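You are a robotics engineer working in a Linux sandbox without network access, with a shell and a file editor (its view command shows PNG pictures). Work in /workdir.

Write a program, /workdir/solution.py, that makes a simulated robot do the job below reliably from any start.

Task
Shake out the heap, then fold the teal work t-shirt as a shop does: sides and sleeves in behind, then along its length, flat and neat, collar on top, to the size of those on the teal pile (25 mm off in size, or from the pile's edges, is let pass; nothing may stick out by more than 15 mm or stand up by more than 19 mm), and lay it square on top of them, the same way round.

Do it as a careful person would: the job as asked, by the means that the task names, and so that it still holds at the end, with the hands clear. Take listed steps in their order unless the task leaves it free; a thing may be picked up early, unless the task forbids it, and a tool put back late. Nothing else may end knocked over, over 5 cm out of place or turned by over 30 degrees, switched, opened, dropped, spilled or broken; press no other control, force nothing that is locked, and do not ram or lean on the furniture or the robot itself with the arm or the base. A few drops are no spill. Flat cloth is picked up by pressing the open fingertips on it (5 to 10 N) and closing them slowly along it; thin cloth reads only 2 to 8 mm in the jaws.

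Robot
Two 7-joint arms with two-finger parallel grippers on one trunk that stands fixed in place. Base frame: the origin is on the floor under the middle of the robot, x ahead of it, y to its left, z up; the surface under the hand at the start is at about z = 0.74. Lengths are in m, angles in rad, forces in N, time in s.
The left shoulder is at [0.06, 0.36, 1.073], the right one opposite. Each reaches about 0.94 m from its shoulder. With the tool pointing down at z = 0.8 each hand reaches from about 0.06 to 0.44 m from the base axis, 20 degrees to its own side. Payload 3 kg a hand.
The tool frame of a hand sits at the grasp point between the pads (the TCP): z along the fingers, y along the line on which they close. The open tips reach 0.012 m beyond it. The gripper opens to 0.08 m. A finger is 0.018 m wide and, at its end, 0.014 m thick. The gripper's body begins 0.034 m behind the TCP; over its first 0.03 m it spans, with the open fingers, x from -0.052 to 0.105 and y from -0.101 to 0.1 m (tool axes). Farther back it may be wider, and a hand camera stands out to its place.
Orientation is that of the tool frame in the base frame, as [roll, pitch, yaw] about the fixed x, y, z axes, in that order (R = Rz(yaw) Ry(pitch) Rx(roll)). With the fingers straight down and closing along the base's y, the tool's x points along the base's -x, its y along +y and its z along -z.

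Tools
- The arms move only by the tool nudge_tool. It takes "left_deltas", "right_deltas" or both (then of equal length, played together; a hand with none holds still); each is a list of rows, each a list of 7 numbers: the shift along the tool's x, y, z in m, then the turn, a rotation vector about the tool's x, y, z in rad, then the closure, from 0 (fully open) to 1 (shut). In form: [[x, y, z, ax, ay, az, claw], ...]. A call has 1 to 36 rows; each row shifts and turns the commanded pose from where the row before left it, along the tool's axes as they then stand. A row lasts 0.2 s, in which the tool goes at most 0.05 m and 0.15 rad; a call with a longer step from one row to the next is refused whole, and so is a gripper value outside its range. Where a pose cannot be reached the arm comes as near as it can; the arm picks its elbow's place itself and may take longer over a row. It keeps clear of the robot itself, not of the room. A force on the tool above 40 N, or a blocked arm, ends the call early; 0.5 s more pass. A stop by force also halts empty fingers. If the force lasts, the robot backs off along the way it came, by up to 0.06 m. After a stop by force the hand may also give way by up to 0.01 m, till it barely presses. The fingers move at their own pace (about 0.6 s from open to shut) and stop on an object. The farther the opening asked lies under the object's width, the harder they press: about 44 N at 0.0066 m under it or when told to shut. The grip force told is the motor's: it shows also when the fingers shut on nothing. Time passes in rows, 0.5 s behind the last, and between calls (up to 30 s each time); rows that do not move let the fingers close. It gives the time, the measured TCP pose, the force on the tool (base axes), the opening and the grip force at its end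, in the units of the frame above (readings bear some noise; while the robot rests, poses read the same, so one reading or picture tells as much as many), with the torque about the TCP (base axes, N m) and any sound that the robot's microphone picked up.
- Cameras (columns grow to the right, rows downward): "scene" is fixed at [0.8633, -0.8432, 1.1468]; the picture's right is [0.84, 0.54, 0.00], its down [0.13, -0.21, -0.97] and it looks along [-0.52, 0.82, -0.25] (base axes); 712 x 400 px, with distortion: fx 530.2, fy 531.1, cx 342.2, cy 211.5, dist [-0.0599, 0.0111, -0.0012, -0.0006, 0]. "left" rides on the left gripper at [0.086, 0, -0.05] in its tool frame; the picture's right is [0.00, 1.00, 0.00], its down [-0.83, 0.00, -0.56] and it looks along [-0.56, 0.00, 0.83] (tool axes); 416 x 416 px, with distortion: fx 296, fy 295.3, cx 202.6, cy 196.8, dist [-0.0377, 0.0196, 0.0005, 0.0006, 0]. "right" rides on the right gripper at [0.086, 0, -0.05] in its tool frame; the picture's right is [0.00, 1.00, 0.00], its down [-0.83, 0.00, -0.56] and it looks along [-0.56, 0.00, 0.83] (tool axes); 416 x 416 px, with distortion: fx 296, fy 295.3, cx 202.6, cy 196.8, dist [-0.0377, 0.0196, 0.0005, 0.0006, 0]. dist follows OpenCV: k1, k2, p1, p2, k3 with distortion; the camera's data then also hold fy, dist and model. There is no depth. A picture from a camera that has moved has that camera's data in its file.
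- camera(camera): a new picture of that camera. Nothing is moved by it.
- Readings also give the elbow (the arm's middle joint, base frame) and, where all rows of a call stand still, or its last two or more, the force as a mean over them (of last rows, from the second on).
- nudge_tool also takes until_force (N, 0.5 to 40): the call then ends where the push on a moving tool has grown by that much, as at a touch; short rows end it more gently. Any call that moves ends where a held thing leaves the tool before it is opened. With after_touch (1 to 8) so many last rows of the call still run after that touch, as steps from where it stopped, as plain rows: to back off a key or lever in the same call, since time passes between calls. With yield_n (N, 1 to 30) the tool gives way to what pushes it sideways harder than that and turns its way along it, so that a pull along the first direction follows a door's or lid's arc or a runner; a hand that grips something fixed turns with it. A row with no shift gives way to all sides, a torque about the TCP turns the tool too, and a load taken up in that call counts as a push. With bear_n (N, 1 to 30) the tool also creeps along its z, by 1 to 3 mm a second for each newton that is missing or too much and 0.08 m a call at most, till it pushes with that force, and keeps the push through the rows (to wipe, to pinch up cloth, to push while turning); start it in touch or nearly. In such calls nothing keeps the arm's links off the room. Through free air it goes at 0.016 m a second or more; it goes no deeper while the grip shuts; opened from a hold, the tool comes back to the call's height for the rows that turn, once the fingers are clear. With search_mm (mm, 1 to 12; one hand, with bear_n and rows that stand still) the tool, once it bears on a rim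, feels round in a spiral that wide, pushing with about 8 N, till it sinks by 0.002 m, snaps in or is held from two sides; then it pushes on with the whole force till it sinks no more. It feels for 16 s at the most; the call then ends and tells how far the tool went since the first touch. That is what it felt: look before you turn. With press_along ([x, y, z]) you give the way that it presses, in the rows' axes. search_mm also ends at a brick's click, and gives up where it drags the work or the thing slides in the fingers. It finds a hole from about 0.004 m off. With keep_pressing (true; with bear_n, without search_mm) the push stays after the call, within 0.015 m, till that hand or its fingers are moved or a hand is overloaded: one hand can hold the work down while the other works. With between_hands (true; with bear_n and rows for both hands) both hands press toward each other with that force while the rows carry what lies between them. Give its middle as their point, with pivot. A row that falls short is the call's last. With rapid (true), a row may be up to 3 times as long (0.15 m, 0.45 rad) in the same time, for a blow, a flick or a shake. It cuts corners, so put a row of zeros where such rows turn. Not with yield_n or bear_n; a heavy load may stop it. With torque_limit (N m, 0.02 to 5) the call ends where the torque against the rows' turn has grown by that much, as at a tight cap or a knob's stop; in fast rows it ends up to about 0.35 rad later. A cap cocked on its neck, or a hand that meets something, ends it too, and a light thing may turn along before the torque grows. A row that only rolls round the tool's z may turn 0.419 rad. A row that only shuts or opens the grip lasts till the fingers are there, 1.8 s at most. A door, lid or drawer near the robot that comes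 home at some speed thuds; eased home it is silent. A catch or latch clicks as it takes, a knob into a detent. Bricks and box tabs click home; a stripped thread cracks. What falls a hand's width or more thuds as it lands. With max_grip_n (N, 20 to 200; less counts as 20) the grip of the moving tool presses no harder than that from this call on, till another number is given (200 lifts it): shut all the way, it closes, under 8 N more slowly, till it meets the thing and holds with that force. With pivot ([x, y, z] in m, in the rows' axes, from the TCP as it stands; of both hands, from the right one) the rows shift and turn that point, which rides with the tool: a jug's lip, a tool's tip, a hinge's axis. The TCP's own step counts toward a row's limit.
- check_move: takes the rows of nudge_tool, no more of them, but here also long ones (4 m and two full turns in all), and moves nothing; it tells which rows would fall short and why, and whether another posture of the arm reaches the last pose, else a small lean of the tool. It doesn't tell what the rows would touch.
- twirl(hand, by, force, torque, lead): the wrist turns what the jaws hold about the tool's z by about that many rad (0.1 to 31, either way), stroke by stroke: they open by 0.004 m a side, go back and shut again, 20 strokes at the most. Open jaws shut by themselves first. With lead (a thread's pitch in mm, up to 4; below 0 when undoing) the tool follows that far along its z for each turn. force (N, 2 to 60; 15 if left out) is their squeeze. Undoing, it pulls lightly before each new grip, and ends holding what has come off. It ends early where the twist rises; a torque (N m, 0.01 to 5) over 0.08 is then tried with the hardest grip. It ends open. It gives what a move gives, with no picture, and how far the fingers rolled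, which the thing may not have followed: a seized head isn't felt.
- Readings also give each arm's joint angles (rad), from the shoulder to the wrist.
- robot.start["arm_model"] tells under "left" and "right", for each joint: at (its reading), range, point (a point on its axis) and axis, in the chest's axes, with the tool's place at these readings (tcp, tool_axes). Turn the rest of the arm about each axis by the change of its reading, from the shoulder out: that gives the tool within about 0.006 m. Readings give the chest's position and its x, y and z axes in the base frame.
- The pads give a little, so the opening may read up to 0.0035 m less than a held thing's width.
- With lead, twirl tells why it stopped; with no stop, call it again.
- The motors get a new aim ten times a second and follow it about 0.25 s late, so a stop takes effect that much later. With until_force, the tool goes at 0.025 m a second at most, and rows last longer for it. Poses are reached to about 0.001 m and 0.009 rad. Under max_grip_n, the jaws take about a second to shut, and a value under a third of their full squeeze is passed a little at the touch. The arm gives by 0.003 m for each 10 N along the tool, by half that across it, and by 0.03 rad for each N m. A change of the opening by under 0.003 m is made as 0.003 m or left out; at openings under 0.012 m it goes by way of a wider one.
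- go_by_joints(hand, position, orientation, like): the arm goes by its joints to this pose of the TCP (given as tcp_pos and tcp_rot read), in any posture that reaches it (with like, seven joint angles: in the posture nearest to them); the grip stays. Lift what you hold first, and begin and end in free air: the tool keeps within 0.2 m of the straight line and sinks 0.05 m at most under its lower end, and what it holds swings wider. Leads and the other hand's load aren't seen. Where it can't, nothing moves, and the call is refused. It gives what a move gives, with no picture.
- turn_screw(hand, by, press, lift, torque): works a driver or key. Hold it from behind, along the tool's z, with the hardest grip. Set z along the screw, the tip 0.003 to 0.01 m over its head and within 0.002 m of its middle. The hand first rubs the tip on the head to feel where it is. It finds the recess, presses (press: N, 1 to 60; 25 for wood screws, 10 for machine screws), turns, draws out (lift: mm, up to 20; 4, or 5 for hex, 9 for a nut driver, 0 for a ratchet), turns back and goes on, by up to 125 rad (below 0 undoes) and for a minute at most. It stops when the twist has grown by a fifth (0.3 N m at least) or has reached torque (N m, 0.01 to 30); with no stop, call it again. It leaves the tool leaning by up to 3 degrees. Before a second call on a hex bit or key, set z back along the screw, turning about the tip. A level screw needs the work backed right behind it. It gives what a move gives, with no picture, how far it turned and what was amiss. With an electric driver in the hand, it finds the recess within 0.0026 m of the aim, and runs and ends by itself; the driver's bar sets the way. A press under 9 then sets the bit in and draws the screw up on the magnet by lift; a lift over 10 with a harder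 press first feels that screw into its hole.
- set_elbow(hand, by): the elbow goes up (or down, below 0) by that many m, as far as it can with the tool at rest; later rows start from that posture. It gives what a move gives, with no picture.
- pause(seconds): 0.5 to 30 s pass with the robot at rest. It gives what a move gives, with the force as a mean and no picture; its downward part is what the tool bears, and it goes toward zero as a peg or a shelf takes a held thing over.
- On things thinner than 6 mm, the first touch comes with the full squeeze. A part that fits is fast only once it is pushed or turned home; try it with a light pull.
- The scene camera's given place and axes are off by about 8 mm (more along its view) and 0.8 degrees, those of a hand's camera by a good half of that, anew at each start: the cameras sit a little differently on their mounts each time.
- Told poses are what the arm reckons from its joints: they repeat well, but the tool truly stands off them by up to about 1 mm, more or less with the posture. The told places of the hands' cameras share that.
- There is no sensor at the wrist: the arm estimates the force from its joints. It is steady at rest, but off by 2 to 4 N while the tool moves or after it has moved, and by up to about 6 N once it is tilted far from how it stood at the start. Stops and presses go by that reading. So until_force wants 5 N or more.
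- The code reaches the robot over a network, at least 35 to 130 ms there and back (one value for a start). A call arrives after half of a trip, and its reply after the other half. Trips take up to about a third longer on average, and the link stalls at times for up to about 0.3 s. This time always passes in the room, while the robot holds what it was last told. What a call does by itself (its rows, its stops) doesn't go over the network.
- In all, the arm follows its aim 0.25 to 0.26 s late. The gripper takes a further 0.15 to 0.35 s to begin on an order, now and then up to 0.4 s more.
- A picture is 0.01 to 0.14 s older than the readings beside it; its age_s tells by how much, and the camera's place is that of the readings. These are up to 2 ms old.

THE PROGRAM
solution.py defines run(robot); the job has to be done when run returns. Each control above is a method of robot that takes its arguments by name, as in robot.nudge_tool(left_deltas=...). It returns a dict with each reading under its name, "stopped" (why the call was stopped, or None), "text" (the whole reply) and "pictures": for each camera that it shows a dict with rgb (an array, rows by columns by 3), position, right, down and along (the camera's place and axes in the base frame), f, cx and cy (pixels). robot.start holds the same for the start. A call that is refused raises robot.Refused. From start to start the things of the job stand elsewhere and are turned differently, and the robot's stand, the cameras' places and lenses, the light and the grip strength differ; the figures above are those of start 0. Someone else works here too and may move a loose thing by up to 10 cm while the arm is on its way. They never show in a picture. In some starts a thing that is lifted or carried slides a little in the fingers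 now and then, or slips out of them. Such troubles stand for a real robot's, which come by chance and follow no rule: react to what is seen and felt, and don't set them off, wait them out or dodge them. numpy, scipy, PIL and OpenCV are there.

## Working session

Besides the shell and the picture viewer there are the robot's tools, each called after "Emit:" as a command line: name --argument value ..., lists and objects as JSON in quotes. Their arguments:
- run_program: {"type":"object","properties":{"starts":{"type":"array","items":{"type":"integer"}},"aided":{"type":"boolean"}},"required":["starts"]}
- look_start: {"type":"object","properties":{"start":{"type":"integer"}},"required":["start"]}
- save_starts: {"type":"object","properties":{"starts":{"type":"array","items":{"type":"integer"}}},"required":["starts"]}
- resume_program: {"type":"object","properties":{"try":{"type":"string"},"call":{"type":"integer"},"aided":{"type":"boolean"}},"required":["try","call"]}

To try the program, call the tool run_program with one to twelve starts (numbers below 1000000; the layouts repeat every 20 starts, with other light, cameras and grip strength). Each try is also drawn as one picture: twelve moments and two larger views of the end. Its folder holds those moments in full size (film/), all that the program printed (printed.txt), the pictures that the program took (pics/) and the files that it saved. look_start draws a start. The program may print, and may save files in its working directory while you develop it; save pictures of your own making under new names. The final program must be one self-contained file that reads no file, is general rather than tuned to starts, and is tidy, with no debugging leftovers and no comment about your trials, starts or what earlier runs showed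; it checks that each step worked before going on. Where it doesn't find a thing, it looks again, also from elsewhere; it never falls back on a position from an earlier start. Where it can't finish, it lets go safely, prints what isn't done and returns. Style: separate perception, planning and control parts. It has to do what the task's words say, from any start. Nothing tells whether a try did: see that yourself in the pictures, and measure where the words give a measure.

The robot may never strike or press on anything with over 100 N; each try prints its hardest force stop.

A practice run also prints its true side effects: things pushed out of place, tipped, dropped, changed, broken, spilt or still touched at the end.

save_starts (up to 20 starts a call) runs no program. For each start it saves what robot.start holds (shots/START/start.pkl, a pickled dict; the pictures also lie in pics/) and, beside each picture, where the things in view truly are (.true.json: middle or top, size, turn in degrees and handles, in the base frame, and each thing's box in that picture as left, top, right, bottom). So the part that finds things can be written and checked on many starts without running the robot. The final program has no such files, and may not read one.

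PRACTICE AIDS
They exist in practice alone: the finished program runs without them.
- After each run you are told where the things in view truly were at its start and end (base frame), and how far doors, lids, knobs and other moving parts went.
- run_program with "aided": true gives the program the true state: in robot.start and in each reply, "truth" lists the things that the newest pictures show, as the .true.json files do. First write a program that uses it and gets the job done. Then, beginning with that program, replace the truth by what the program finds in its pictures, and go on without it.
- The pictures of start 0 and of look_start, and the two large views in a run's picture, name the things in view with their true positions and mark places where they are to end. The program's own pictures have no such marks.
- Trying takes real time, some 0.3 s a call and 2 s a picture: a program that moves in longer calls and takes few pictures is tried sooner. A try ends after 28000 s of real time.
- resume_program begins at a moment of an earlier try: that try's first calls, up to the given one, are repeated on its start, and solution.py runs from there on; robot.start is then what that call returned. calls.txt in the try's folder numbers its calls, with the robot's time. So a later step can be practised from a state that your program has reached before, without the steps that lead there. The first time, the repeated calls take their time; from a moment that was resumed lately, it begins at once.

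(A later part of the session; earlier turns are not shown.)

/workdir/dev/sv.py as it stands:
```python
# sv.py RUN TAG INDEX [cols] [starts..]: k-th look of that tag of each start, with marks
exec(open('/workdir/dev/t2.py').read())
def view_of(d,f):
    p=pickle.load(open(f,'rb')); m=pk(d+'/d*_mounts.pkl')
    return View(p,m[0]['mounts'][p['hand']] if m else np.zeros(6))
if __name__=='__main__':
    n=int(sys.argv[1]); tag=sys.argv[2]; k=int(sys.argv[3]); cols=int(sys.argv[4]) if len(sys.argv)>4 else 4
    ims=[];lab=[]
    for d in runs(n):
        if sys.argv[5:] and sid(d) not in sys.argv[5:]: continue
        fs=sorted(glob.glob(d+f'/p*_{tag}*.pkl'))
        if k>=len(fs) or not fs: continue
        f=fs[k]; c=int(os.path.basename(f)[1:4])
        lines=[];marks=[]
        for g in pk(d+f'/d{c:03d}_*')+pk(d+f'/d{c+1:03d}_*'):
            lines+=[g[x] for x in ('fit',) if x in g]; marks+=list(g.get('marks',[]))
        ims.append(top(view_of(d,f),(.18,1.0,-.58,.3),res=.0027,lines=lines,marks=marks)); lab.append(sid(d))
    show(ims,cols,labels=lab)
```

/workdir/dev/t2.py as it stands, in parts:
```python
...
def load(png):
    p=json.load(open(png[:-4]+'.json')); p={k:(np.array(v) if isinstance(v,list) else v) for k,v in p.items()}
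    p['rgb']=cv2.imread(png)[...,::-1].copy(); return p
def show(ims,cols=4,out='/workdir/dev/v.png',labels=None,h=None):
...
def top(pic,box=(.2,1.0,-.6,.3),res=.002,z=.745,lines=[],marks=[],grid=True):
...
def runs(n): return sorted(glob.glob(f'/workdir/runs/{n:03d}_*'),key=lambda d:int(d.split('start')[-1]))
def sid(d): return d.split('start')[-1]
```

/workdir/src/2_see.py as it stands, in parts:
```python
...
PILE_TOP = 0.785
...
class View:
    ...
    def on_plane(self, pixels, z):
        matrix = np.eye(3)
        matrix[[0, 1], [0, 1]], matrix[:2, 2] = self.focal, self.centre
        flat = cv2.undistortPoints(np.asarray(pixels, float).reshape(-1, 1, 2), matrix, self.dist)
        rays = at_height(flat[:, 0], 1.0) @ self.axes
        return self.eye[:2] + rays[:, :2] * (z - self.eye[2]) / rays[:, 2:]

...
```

```bash
cd /workdir; for s in 20 22 23 24 25 27 28 29 32 34 36 37; do echo "=== $s"; grep -E "variant|length (l|r)|diagonal (l|r)|collar|neckline|TROUBLE|hem\?|apart|unwind|CAP" runs/030_start$s/log.txt | sed 's/  \* //' | cut -c1-130 | tr '\n' ';' | sed 's/variant {inset: 0.014, //; s/hem: 0.610, narrow: 0.000, //'; echo; done
```

```text
=== 20
opening: 0.562, first: [right, left], grip: 0.035};length right 0.738;collar [ 0.609 -0.354  2.276] 2.243;neckline 0.081 9;diagonal right True True left;apart 0.649;hem? 0.453 1.023 0.006 0.000;apart 0.422;hem? 0.439 0.978 0.005 0.000;
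=== 22
opening: 0.375, first: [left, right], grip: 0.035};length left 0.758;collar [ 0.616  0.122 -2.349] 3.245;neckline 0.036 15;diagonal left True False right;length right 0.790;collar [ 0.602 -0.286  2.558] 2.082;neckline 0.030 14;diagonal right True False left;length right 0.806;collar [ 0.63  -0.311  2.474] 1.594;neckline 0.091 6;diagonal right True True left;apart 0.696;unwind left [1.555, 0.405, -1.393, 1.107, 0.696, 2.110, 0.452];#75 unwind<survey t=197.1 real=2444  ;hem? 0.445 1.038 0.010 0.000;apart 0.423;hem? 0.439 1.005 0.009 0.000;TROUBLE stopped in row 14 (left hand): the force on the tool passed its limit at 40 N (the readings are from after the stop); the ;hem? 0.278 1.046 0.011 0.000;length left 0.534;length right 0.678;collar [ 0.392  0.202 -1.718] 6.167;diagonal right False None right;TROUBLE the right hand holds no cloth;length left 0.746;collar [ 0.657  0.102 -2.378] 1.733;neckline 0.111 10;diagonal left True True right;CAP;
=== 23
opening: 0.375, first: [right, left], grip: 0.035};length right 0.754;collar [ 0.621 -0.347  2.331] 2.174;neckline 0.079 9;diagonal right True True left;apart 0.612;hem? 0.453 1.026 0.007 0.000;apart 0.429;hem? 0.461 1.011 0.008 0.000;
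=== 24
opening: 0.562, first: [right, left], grip: 0.018};length right 0.686;collar [ 0.595 -0.309  2.397] 1.869;neckline 0.106 10;diagonal right True True left;apart 0.622;hem? 0.444 1.013 0.005 0.000;apart 0.426;hem? 0.436 0.993 0.005 0.000;TROUBLE the right hand holds no cloth;unwind right [1.497, -0.595, -1.040, 1.449, -0.473, 2.239, 0.354];#77 unwind<survey t=205.3 real=2274  ;hem? 0.359 1.020 0.006 0.000;length right 0.674;collar [ 0.624 -0.038 -2.682] 5.807;diagonal right False None right;TROUBLE the right hand holds no cloth;unwind right [0.836, -0.251, -0.768, 1.487, -0.204, 2.108, 0.026];#103 unwind<survey t=272.4 real=3127  ;TROUBLE the right hand holds no cloth;TROUBLE the right hand holds no cloth;
=== 25
opening: 0.375, first: [right, left], grip: 0.035};length right 0.690;collar [0.302 0.04  0.065] 6.268;diagonal right False None right;length right 0.770;collar [ 0.486  0.147 -2.228] 6.094;diagonal right False None right;length right 0.742;collar [ 0.329 -0.368  0.157] 6.402;diagonal right False None right;length right 0.678;collar [ 0.614  0.063 -2.457] 3.600;neckline 0.118 15;diagonal right True True right;length right 0.690;collar [ 0.336  0.097 -0.1  ] 5.801;diagonal right False None right;length right 0.718;collar [ 0.571  0.05  -2.516] 2.504;neckline 0.244 5;diagonal right True True right;TROUBLE the shirt does not open;unwind left [1.300, 0.211, -0.874, 1.141, 0.447, 2.009, 0.588];#124 unwind<survey t=320.6 real=3750  ;unwind right [1.176, -0.328, -1.000, 1.450, -0.281, 2.154, 0.120];#125 unwind<survey t=323.1 real=3754  ;length left 0.658;collar [ 0.293 -0.328  0.038] 6.416;diagonal left False None right;length right 0.726;collar [ 0.478 -0.419  2.048] 3.440;neckline 0.098 8;diagonal right True True left;apart 0.585;unwind left [1.539, 0.387, -1.347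, 1.103, 0.668, 2.103, 0.466];#170 unwind<survey t=452.7 real=4883  ;hem? 0.441 1.073 0.019 0.000;apart 0.443;CAP;
=== 27
opening: 0.562, first: [right, left], grip: 0.035};length right 0.690;collar [ 0.74  -0.193 -3.057] 6.586;diagonal right False None right;length right 0.722;collar [ 0.598  0.07  -2.448] 5.069;diagonal right False None right;length right 0.710;collar [ 0.334 -0.347  0.141] 6.673;diagonal right False None right;length right 0.702;collar [ 0.444  0.172 -2.002] 6.520;diagonal right False None right;length right 0.714;collar [ 0.737 -0.077  3.159] 6.240;diagonal right False None right;length right 0.742;collar [ 0.595  0.057 -2.449] 3.610;neckline 0.099 2;diagonal right True True right;TROUBLE the shirt does not open;unwind left [1.587, 0.485, -1.529, 1.098, 0.792, 2.161, 0.405];#124 unwind<survey t=321.3 real=3822  ;unwind right [1.154, -0.368, -0.953, 1.485, -0.300, 2.142, 0.150];#125 unwind<survey t=323.6 real=3826  ;length right 0.794;collar [ 0.621 -0.322  2.413] 1.674;neckline 0.071 12;diagonal right True True left;apart 0.696;hem? 0.458 1.084 0.019 0.000;apart 0.425;hem? 0.444 1.020 0.009 0.000;TROUBLE the right hand holds no cloth;hem? 0.442 1.054 0.019 0.000;hem? 0.442 1.054 0.019 0.000;CAP;
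=== 28
opening: 0.562, first: [right, left], grip: 0.018};length right 0.698;collar [ 0.632 -0.303  2.401] 1.820;neckline 0.103 9;diagonal right True True left;apart 0.663;hem? 0.449 1.029 0.012 0.000;apart 0.426;hem? 0.445 0.983 0.005 0.000;
=== 29
opening: 0.375, first: [right, left], grip: 0.018};length right 0.694;collar [ 0.548 -0.12   2.363] 7.227;diagonal right False None right;TROUBLE the right hand holds no cloth;length right 0.710;collar [ 0.337 -0.328  0.1  ] 6.250;diagonal right False None right;length right 0.698;collar [ 0.574  0.041 -2.535] 2.256;neckline 0.137 14;diagonal right True True right;length right 0.698;collar [ 0.595 -0.23   2.546] 1.231;neckline 0.105 11;diagonal right True True left;apart 0.687;unwind left [1.557, 0.382, -1.361, 1.115, 0.667, 2.094, 0.466];#98 unwind<survey t=248.2 real=3228  ;unwind right [1.834, 0.328, -2.215, 1.489, 0.133, 2.096, -0.389];#99 unwind<survey t=252.6 real=3234  ;hem? 0.437 1.044 0.012 0.000;apart 0.413;hem? 0.447 1.014 0.007 0.000;TROUBLE the left hand holds no cloth;
=== 32
opening: 0.562, first: [right, left], grip: 0.018};length right 0.670;collar [ 0.641 -0.335  2.39 ] 1.613;neckline 0.085 6;diagonal right True True left;apart 0.654;hem? 0.443 1.031 0.008 0.000;apart 0.426;hem? 0.445 0.979 0.007 0.000;
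=== 34
opening: 0.375, first: [left, right], grip: 0.035};length left 0.758;collar [ 0.615  0.111 -2.362] 3.388;neckline 0.028 15;diagonal left True False right;length right 0.682;collar [ 0.656 -0.291  2.457] 1.573;neckline 0.032 15;diagonal right True False left;length right 0.726;collar [ 0.636 -0.328  2.406] 1.888;neckline 0.091 4;diagonal right True True left;apart 0.695;unwind left [1.573, 0.382, -1.379, 1.124, 0.665, 2.091, 0.457];#76 unwind<survey t=195.5 real=2732  ;hem? 0.461 1.028 0.009 0.000;apart 0.463;hem? 0.452 0.989 0.008 0.000;
=== 36
opening: 0.375, first: [right, left], grip: 0.018};length right 0.746;collar [ 0.642 -0.34   2.343] 2.038;neckline 0.098 8;diagonal right True True left;apart 0.667;hem? 0.454 1.034 0.008 0.000;apart 0.425;hem? 0.441 0.972 0.005 0.000;
=== 37
opening: 0.562, first: [left, right], grip: 0.018};length left 0.778;collar [ 0.584  0.099 -2.408] 2.899;neckline 0.042 16;diagonal left True False right;length right 0.714;collar [ 0.638 -0.277  2.456] 1.475;neckline 0.028 15;diagonal right True False left;length right 0.750;collar [ 0.571 -0.245  2.603] 1.768;neckline 0.119 10;diagonal right True True left;apart 0.698;unwind left [1.571, 0.382, -1.382, 1.124, 0.670, 2.094, 0.463];#75 unwind<survey t=195.0 real=2580  ;hem? 0.467 1.034 0.009 0.000;TROUBLE the right hand holds no cloth;hem? 0.443 1.026 0.007 0.000;hem? 0.443 1.026 0.007 0.000;apart 0.435;hem? 0.427 0.972 0.004 0.000;TROUBLE stopped in row 20 (right hand): the force on the tool passed its limit at 40 N (the readings are from after the stop); the;
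```

```bash
cd /workdir; cat > dev/g1.py <<'E'
# g1.py RUN [starts]: stages of each start, top views
exec(open('/workdir/dev/sv.py').read().split("if __name__")[0])
n=int(sys.argv[1]); ims=[];lab=[]
def norm_im(im):
    g=im.astype(float); sel=g[...,1]>g[...,0]*1.25
    m=np.median(g[...,1][sel]) if sel.any() else 100
    return np.clip(g*125/m,0,255).astype(np.uint8)
for d in runs(n):
    if sys.argv[2:] and sid(d) not in sys.argv[2:]: continue
    L=sorted(glob.glob(d+'/p*_survey_left.pkl')); R=sorted(glob.glob(d+'/p*_inspect_right.pkl'))
    if not R: continue
    for f in L[-5:-1]:
        ims.append(norm_im(top(view_of(d,f),(.2,.96,-.5,.24),res=.0024))); lab.append(sid(d))
    t=[q for q in pickle.load(open(R[-1],'rb'))['truth'] if 'folded' in q['name']]
    v=view_of(d,R[-1]); c=v.on_plane([v.centre],PILE_TOP)[0]
    ims.append(norm_im(top(v,(c[0]-.228,c[0]+.228,c[1]-.222,c[1]+.222),res=.00144,z=.8,grid=False))); lab.append(sid(d))
show(ims,5,labels=lab)
E
python3 dev/g1.py 30 20 23 28 32
```

```text
(no output)
```

View /workdir/dev/v.png

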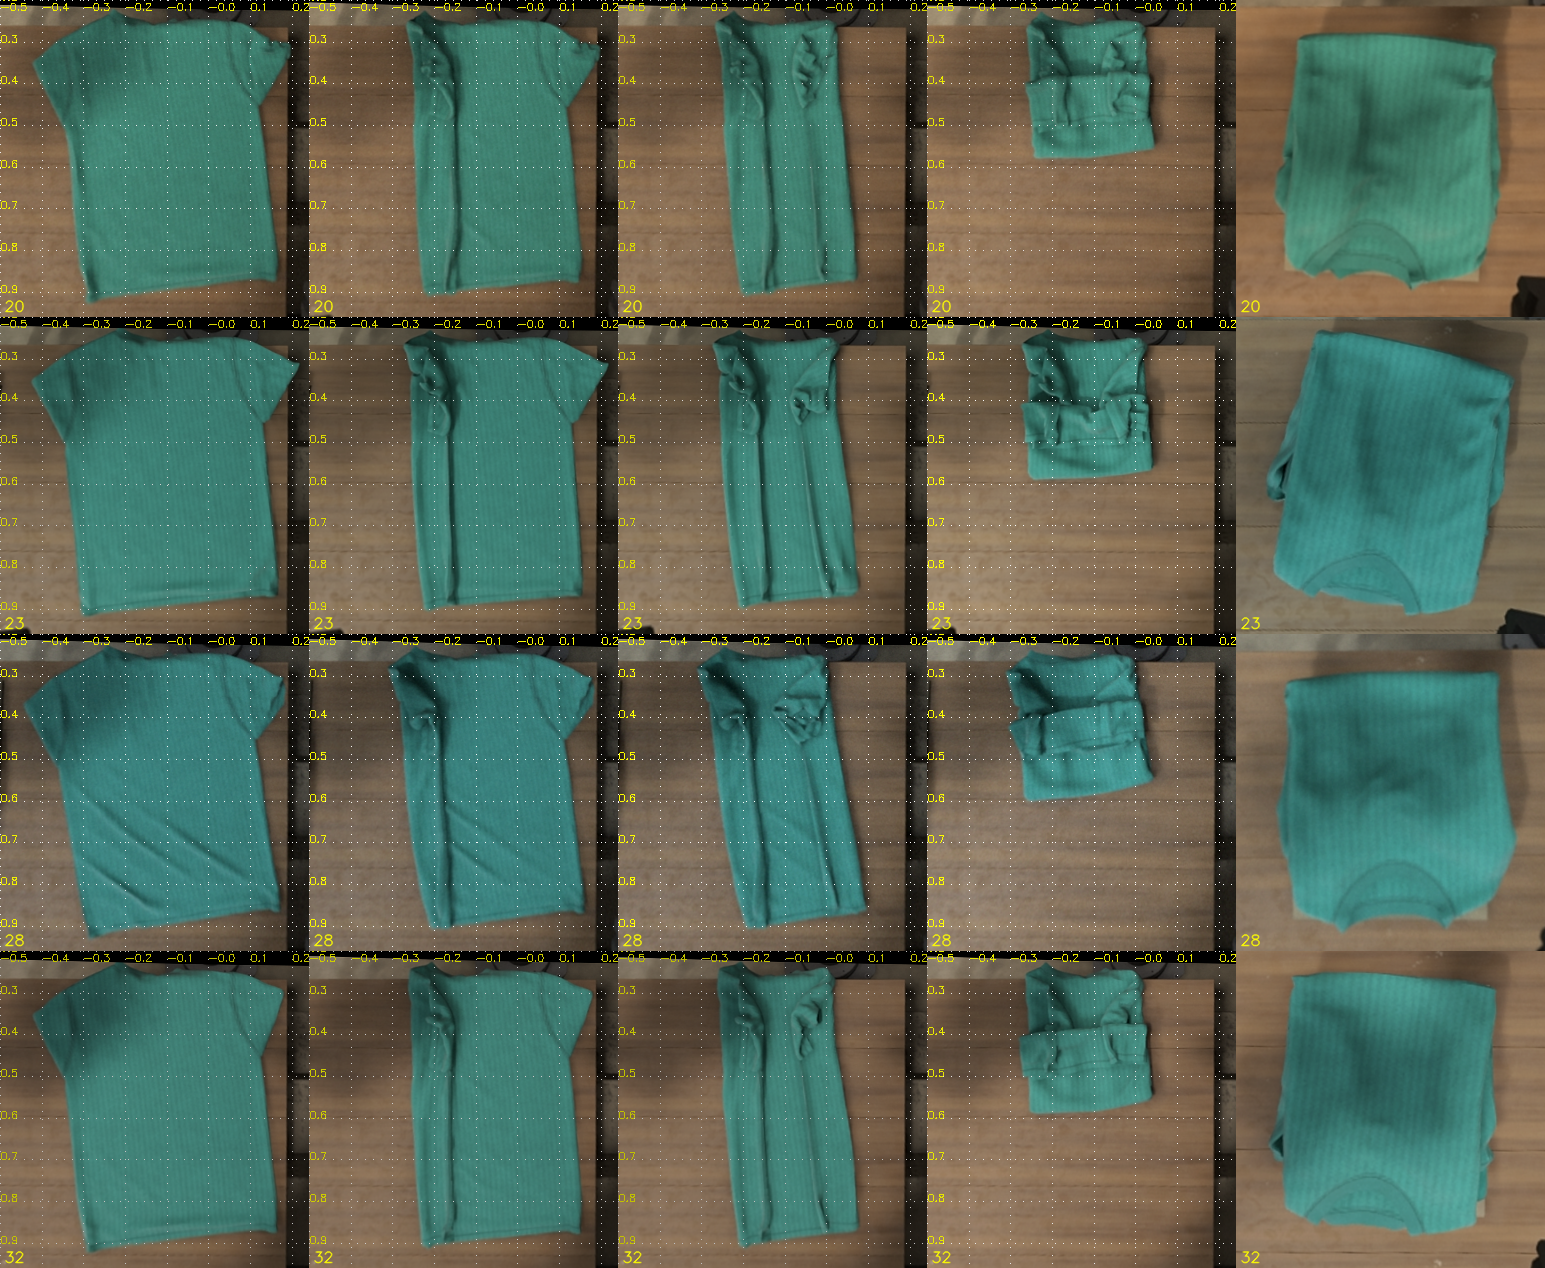

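```bash
cd /workdir; for s in 20 23 28 32 34 36; do echo "=== $s"; grep -E "variant|\* body|\* edges|\* packet|length fold|\* grips" runs/030_start$s/log.txt | cut -c1-260;  grep -E "TRUE" runs/030_start$s/log.txt | tail -4 | cut -c1-330; done
```

```text
=== 20
  * variant {inset: 0.014, opening: 0.562, first: [right, left], hem: 0.610, narrow: 0.000, grip: 0.035}
  * body [ 0.888 -0.062] 6.749 0.675 0.466
  * edges [[274, 323, 291, 251, 231, 233, 233, 233, 233, 232, 234, 232], [291, 280, 263, 245, 232, 232, 233, 234, 234, 232, 232, 224]]
  * grips {left: [-0.510, 0.258], right: [-0.028, 0.210]}
  * body [ 0.884 -0.034] 4.175 0.663 0.375
  * edges [[241, 269, 236, 198, 183, 185, 188, 188, 189, 189, 192, 189], [178, 177, 179, 180, 185, 186, 185, 186, 189, 190, 191, 187]]
  * grips {right: [-0.497, 0.228], left: [-0.028, 0.175]}
  * body [ 0.884 -0.066] 5.281 0.661 0.283
  * edges [[144, 142, 138, 139, 141, 141, 141, 141, 143, 143, 140, 140], [135, 136, 136, 138, 143, 143, 140, 140, 139, 142, 143, 142]]
  * length fold -0.316 -0.105
  * packet -0.314 {left: 0.142, right: -0.147} 0.366
  * edges [[144, 144, 142, 145, 145, 143, 139, 138, 140, 142, 141], [136, 136, 138, 138, 138, 140, 142, 141, 143, 147, 142]]
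    TRUE {'name': 'teal work t-shirt', 'centre': [0.475, -0.429, 0.803], 'corners': [[0.663, -0.537, 0.788], [0.612, -0.27, 0.804], [0.305, -0.313, 0.815], [0.348, -0.587, 0.796]], 'top_z': 0.834, 'own_corners': [[0.567, -0.288, 0.791], [0.609, -0.525, 0.807], [0.556, -0.517, 0.823], [0.537, -0.326, 0.805]], 'lies_open': 0.3, 'n
    TRUE {'name': 'folded teal t-shirt', 'centre': [0.502, -0.419, 0.778], 'size': [0.286, 0.372, 0.02], 'yaw': -80.0, 'tilt': 0, 'foot_top_z': [0.769, 0.788]}
    TRUE {'name': 'teal work t-shirt', 'centre': [0.483, -0.734, 0.803], 'corners': [[0.651, -0.607, 0.804], [0.341, -0.584, 0.815], [0.325, -0.86, 0.796], [0.643, -0.879, 0.788]], 'top_z': 0.834, 'own_corners': [[0.602, -0.615, 0.791], [0.593, -0.855, 0.807], [0.543, -0.836, 0.823], [0.565, -0.646, 0.805]], 'lies_open': 0.3, 'n
    TRUE {'name': 'folded teal t-shirt', 'centre': [0.511, -0.729, 0.778], 'size': [0.286, 0.372, 0.02], 'yaw': -92.0, 'tilt': 0, 'foot_top_z': [0.769, 0.788]}
=== 23
  * variant {inset: 0.014, opening: 0.375, first: [right, left], hem: 0.610, narrow: 0.000, grip: 0.035}
  * body [ 0.886 -0.066] 5.633 0.678 0.477
  * edges [[305, 337, 298, 265, 238, 239, 238, 237, 239, 239, 238, 235], [300, 292, 269, 248, 239, 238, 238, 238, 237, 238, 238, 239]]
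  * grips {left: [-0.513, 0.269], right: [-0.028, 0.225]}
  * body [ 0.881 -0.035] 3.799 0.653 0.388
  * edges [[263, 286, 248, 215, 193, 194, 194, 194, 195, 195, 194, 192], [184, 186, 187, 189, 192, 194, 194, 194, 196, 195, 193, 187]]
  * grips {right: [-0.475, 0.225], left: [-0.028, 0.179]}
  * body [ 0.877 -0.069] 5.967 0.651 0.293
  * edges [[157, 147, 142, 140, 142, 143, 146, 148, 148, 147, 146, 147], [129, 134, 137, 139, 141, 144, 145, 146, 149, 148, 145, 145]]
  * length fold -0.311 -0.095
  * packet -0.296 {left: 0.145, right: -0.141} 0.384
  * edges [[155, 147, 145, 145, 145, 148, 146, 146, 147, 146, 145, 144], [130, 130, 133, 135, 137, 138, 137, 141, 143, 143, 141, 140]]
    TRUE {'name': 'teal work t-shirt', 'centre': [0.491, -0.436, 0.799], 'corners': [[0.703, -0.539, 0.788], [0.643, -0.259, 0.785], [0.313, -0.316, 0.805], [0.345, -0.6, 0.804]], 'top_z': 0.831, 'own_corners': [[0.564, -0.292, 0.791], [0.61, -0.605, 0.742], [0.605, -0.501, 0.798], [0.573, -0.295, 0.8]], 'lies_open': 0.35, 'neck
    TRUE {'name': 'folded teal t-shirt', 'centre': [0.505, -0.427, 0.778], 'size': [0.286, 0.372, 0.02], 'yaw': -80.0, 'tilt': 0, 'foot_top_z': [0.769, 0.788]}
    TRUE {'name': 'teal work t-shirt', 'centre': [0.491, -0.683, 0.798], 'corners': [[0.695, -0.57, 0.786], [0.366, -0.508, 0.805], [0.296, -0.786, 0.804], [0.653, -0.853, 0.786]], 'top_z': 0.832, 'own_corners': [[0.609, -0.574, 0.791], [0.542, -0.882, 0.742], [0.574, -0.784, 0.798], [0.617, -0.579, 0.8]], 'lies_open': 0.34, 'ne
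    TRUE {'name': 'folded teal t-shirt', 'centre': [0.507, -0.678, 0.778], 'size': [0.286, 0.372, 0.02], 'yaw': -101.0, 'tilt': 0, 'foot_top_z': [0.769, 0.788]}
=== 28
  * variant {inset: 0.014, opening: 0.562, first: [right, left], hem: 0.610, narrow: 0.000, grip: 0.018}
  * body [ 0.889 -0.056] 9.965 0.684 0.472
  * edges [[289, 331, 325, 283, 240, 240, 238, 236, 234, 232, 234, 234], [291, 280, 261, 245, 238, 238, 238, 237, 237, 234, 231, 227]]
  * grips {left: [-0.509, 0.258], right: [-0.028, 0.213]}
  * body [ 0.882 -0.027] 7.560 0.675 0.390
  * edges [[248, 281, 273, 224, 195, 197, 196, 195, 194, 193, 192, 191], [193, 185, 187, 190, 195, 195, 196, 195, 194, 192, 195, 188]]
  * grips {right: [-0.495, 0.252], left: [-0.028, 0.177]}
  * body [ 0.885 -0.051] 9.932 0.678 0.300
  * edges [[155, 153, 151, 150, 150, 150, 150, 150, 151, 151, 150, 148], [143, 139, 142, 144, 149, 151, 150, 150, 150, 148, 152, 145]]
  * length fold -0.316 -0.090
  * packet -0.308 {left: 0.150, right: -0.162} 0.372
  * edges [[153, 153, 151, 154, 154, 153, 150, 149, 148, 148, 150], [149, 145, 143, 145, 146, 147, 148, 151, 151, 162, 148]]
    TRUE {'name': 'teal work t-shirt', 'centre': [0.461, -0.446, 0.801], 'corners': [[0.659, -0.557, 0.788], [0.588, -0.261, 0.777], [0.282, -0.326, 0.81], [0.34, -0.621, 0.807]], 'top_z': 0.828, 'own_corners': [[0.541, -0.298, 0.8], [0.593, -0.557, 0.807], [0.549, -0.547, 0.804], [0.486, -0.382, 0.795]], 'lies_open': 0.33, 'nec
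    TRUE {'name': 'folded teal t-shirt', 'centre': [0.497, -0.441, 0.778], 'size': [0.286, 0.372, 0.02], 'yaw': -80.0, 'tilt': 0, 'foot_top_z': [0.769, 0.788]}
    TRUE {'name': 'teal work t-shirt', 'centre': [0.474, -0.638, 0.801], 'corners': [[0.651, -0.781, 0.789], [0.636, -0.488, 0.779], [0.316, -0.491, 0.809], [0.326, -0.791, 0.806]], 'top_z': 0.828, 'own_corners': [[0.577, -0.505, 0.801], [0.586, -0.769, 0.807], [0.544, -0.752, 0.804], [0.509, -0.58, 0.795]], 'lies_open': 0.33, '
    TRUE {'name': 'folded teal t-shirt', 'centre': [0.51, -0.639, 0.778], 'size': [0.286, 0.372, 0.02], 'yaw': -89.0, 'tilt': 0, 'foot_top_z': [0.769, 0.788]}
=== 32
  * variant {inset: 0.014, opening: 0.562, first: [right, left], hem: 0.610, narrow: 0.000, grip: 0.018}
  * body [ 0.886 -0.065] 6.367 0.679 0.472
  * edges [[303, 300, 276, 251, 236, 236, 237, 235, 236, 236, 236, 233], [292, 284, 265, 245, 237, 237, 236, 237, 236, 238, 236, 230]]
  * grips {left: [-0.524, 0.267], right: [-0.028, 0.216]}
  * body [ 0.884 -0.034] 4.373 0.664 0.385
  * edges [[256, 246, 224, 202, 191, 193, 192, 192, 192, 193, 193, 187], [177, 180, 181, 183, 187, 192, 193, 193, 191, 193, 192, 193]]
  * grips {right: [-0.507, 0.221], left: [-0.028, 0.174]}
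  * body [ 0.884 -0.064] 6.434 0.667 0.289
  * edges [[144, 139, 137, 137, 140, 143, 145, 147, 147, 145, 143, 142], [128, 133, 132, 133, 139, 145, 146, 145, 145, 144, 146, 147]]
  * length fold -0.316 -0.100
  * packet -0.307 {left: 0.141, right: -0.145} 0.373
  * edges [[146, 141, 139, 146, 147, 142, 141, 143, 141, 141, 141], [129, 131, 132, 139, 139, 140, 143, 140, 139, 145, 145]]
    TRUE {'name': 'teal work t-shirt', 'centre': [0.493, -0.44, 0.799], 'corners': [[0.691, -0.555, 0.783], [0.658, -0.28, 0.795], [0.319, -0.307, 0.801], [0.351, -0.597, 0.803]], 'top_z': 0.828, 'own_corners': [[0.593, -0.333, 0.798], [0.622, -0.598, 0.742], [0.6, -0.493, 0.8], [0.56, -0.319, 0.81]], 'lies_open': 0.33, 'neck': 
    TRUE {'name': 'folded teal t-shirt', 'centre': [0.505, -0.426, 0.778], 'size': [0.286, 0.372, 0.02], 'yaw': -80.0, 'tilt': 0, 'foot_top_z': [0.769, 0.788]}
    TRUE {'name': 'teal work t-shirt', 'centre': [0.5, -0.681, 0.799], 'corners': [[0.69, -0.552, 0.795], [0.351, -0.521, 0.801], [0.333, -0.813, 0.803], [0.674, -0.828, 0.779]], 'top_z': 0.828, 'own_corners': [[0.617, -0.593, 0.798], [0.6, -0.854, 0.742], [0.596, -0.752, 0.8], [0.587, -0.574, 0.81]], 'lies_open': 0.33, 'neck': 
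    TRUE {'name': 'folded teal t-shirt', 'centre': [0.514, -0.667, 0.778], 'size': [0.286, 0.372, 0.02], 'yaw': -90.0, 'tilt': 0, 'foot_top_z': [0.769, 0.788]}
=== 34
  * variant {inset: 0.014, opening: 0.375, first: [left, right], hem: 0.610, narrow: 0.000, grip: 0.035}
  * body [ 0.879 -0.055] 6.897 0.675 0.474
  * edges [[303, 308, 286, 286, 239, 239, 239, 237, 237, 234, 237, 237], [294, 282, 266, 248, 237, 240, 238, 238, 236, 236, 235, 236]]
  * grips {left: [-0.502, 0.258], right: [-0.028, 0.222]}
  * body [ 0.879 -0.026] 4.963 0.661 0.386
  * edges [[268, 258, 239, 237, 194, 193, 194, 193, 192, 191, 193, 191], [182, 178, 182, 188, 192, 194, 194, 193, 193, 190, 195, 194]]
  * grips {right: [-0.479, 0.227], left: [-0.028, 0.177]}
  * body [ 0.881 -0.046] 7.899 0.667 0.279
  * edges [[166, 148, 145, 143, 143, 142, 141, 140, 139, 140, 139, 131], [131, 132, 134, 138, 142, 143, 141, 141, 140, 137, 140, 140]]
  * length fold -0.314 -0.095
  * packet -0.307 {left: 0.144, right: -0.142} 0.373
  * edges [[164, 159, 151, 148, 147, 147, 146, 147, 148, 145, 144], [132, 131, 132, 133, 134, 134, 137, 140, 143, 142, 142]]
    TRUE {'name': 'teal work t-shirt', 'centre': [0.481, -0.426, 0.802], 'corners': [[0.686, -0.525, 0.787], [0.633, -0.267, 0.807], [0.304, -0.326, 0.807], [0.359, -0.591, 0.816]], 'top_z': 0.83, 'own_corners': [[0.576, -0.333, 0.794], [0.596, -0.529, 0.808], [0.556, -0.505, 0.801], [0.555, -0.317, 0.804]], 'lies_open': 0.31, '
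    TRUE {'name': 'folded teal t-shirt', 'centre': [0.509, -0.416, 0.778], 'size': [0.286, 0.372, 0.02], 'yaw': -80.0, 'tilt': 0, 'foot_top_z': [0.769, 0.788]}
    TRUE {'name': 'teal work t-shirt', 'centre': [0.492, -0.701, 0.802], 'corners': [[0.698, -0.624, 0.806], [0.376, -0.533, 0.806], [0.31, -0.796, 0.816], [0.633, -0.879, 0.787]], 'top_z': 0.83, 'own_corners': [[0.618, -0.658, 0.794], [0.551, -0.843, 0.808], [0.525, -0.805, 0.801], [0.606, -0.635, 0.805]], 'lies_open': 0.31, 'n
    TRUE {'name': 'folded teal t-shirt', 'centre': [0.522, -0.703, 0.778], 'size': [0.286, 0.372, 0.02], 'yaw': -106.0, 'tilt': 0, 'foot_top_z': [0.769, 0.788]}
=== 36
  * variant {inset: 0.014, opening: 0.375, first: [right, left], hem: 0.610, narrow: 0.000, grip: 0.018}
  * body [ 0.879 -0.042] 9.884 0.674 0.465
  * edges [[275, 317, 292, 265, 236, 236, 234, 232, 231, 232, 232, 228], [282, 270, 254, 238, 233, 234, 235, 234, 234, 230, 230, 229]]
  * grips {left: [-0.510, 0.250], right: [-0.028, 0.215]}
  * body [ 0.877 -0.018] 6.944 0.665 0.387
  * edges [[248, 259, 234, 212, 193, 194, 194, 194, 192, 192, 193, 190], [180, 177, 179, 181, 189, 193, 194, 196, 195, 192, 190, 190]]
  * grips {right: [-0.509, 0.233], left: [-0.028, 0.176]}
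  * body [ 0.882 -0.049] 9.093 0.670 0.281
  * edges [[136, 136, 135, 136, 140, 140, 141, 140, 140, 140, 142, 143], [127, 127, 127, 129, 134, 138, 141, 143, 143, 141, 139, 138]]
  * length fold -0.316 -0.090
  * packet -0.311 {left: 0.142, right: -0.155} 0.369
  * edges [[136, 135, 137, 139, 139, 140, 139, 138, 140, 142, 142], [125, 125, 126, 127, 127, 129, 131, 135, 139, 154, 155]]
    TRUE {'name': 'teal work t-shirt', 'centre': [0.475, -0.426, 0.805], 'corners': [[0.67, -0.523, 0.789], [0.629, -0.273, 0.796], [0.296, -0.318, 0.803], [0.347, -0.592, 0.815]], 'top_z': 0.832, 'own_corners': [[0.569, -0.303, 0.795], [0.585, -0.519, 0.792], [0.583, -0.497, 0.817], [0.55, -0.325, 0.815]], 'lies_open': 0.31, 'n
    TRUE {'name': 'folded teal t-shirt', 'centre': [0.505, -0.423, 0.778], 'size': [0.286, 0.372, 0.02], 'yaw': -80.0, 'tilt': 0, 'foot_top_z': [0.769, 0.788]}
    TRUE {'name': 'teal work t-shirt', 'centre': [0.51, -0.674, 0.805], 'corners': [[0.686, -0.803, 0.789], [0.688, -0.55, 0.796], [0.352, -0.537, 0.804], [0.356, -0.815, 0.815]], 'top_z': 0.832, 'own_corners': [[0.624, -0.569, 0.795], [0.603, -0.785, 0.792], [0.604, -0.762, 0.817], [0.601, -0.587, 0.815]], 'lies_open': 0.31, 'n
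    TRUE {'name': 'folded teal t-shirt', 'centre': [0.54, -0.675, 0.778], 'size': [0.286, 0.372, 0.02], 'yaw': -90.0, 'tilt': 0, 'foot_top_z': [0.769, 0.788]}
```

```bash
cd /workdir; cat > dev/g2.py <<'E'
exec(open('/workdir/dev/sv.py').read().split("if __name__")[0])
n=int(sys.argv[1]); ims=[];lab=[]
for d in runs(n):
    if sys.argv[2:] and sid(d) not in sys.argv[2:]: continue
    R=sorted(glob.glob(d+'/p*_dev_stereo_right.pkl'))
    if not R: continue
    g=lambda f:pickle.load(open(f,'rb'))['rgb']
    S=sorted(glob.glob(d+'/p*_scene.pkl'))
    ims+=[cv2.resize(g(R[-1])[90:298,:],None,fx=1.3,fy=1.3),cv2.resize(g(S[-3])[0:400,100:500],None,fx=.675,fy=.675),cv2.resize(g(S[-2])[220:400,60:420],None,fx=1.5,fy=1.5)]; lab+=[sid(d)]*3
show(ims,3,labels=lab)
E
python3 dev/g2.py 30
```

```text
(no output)
```

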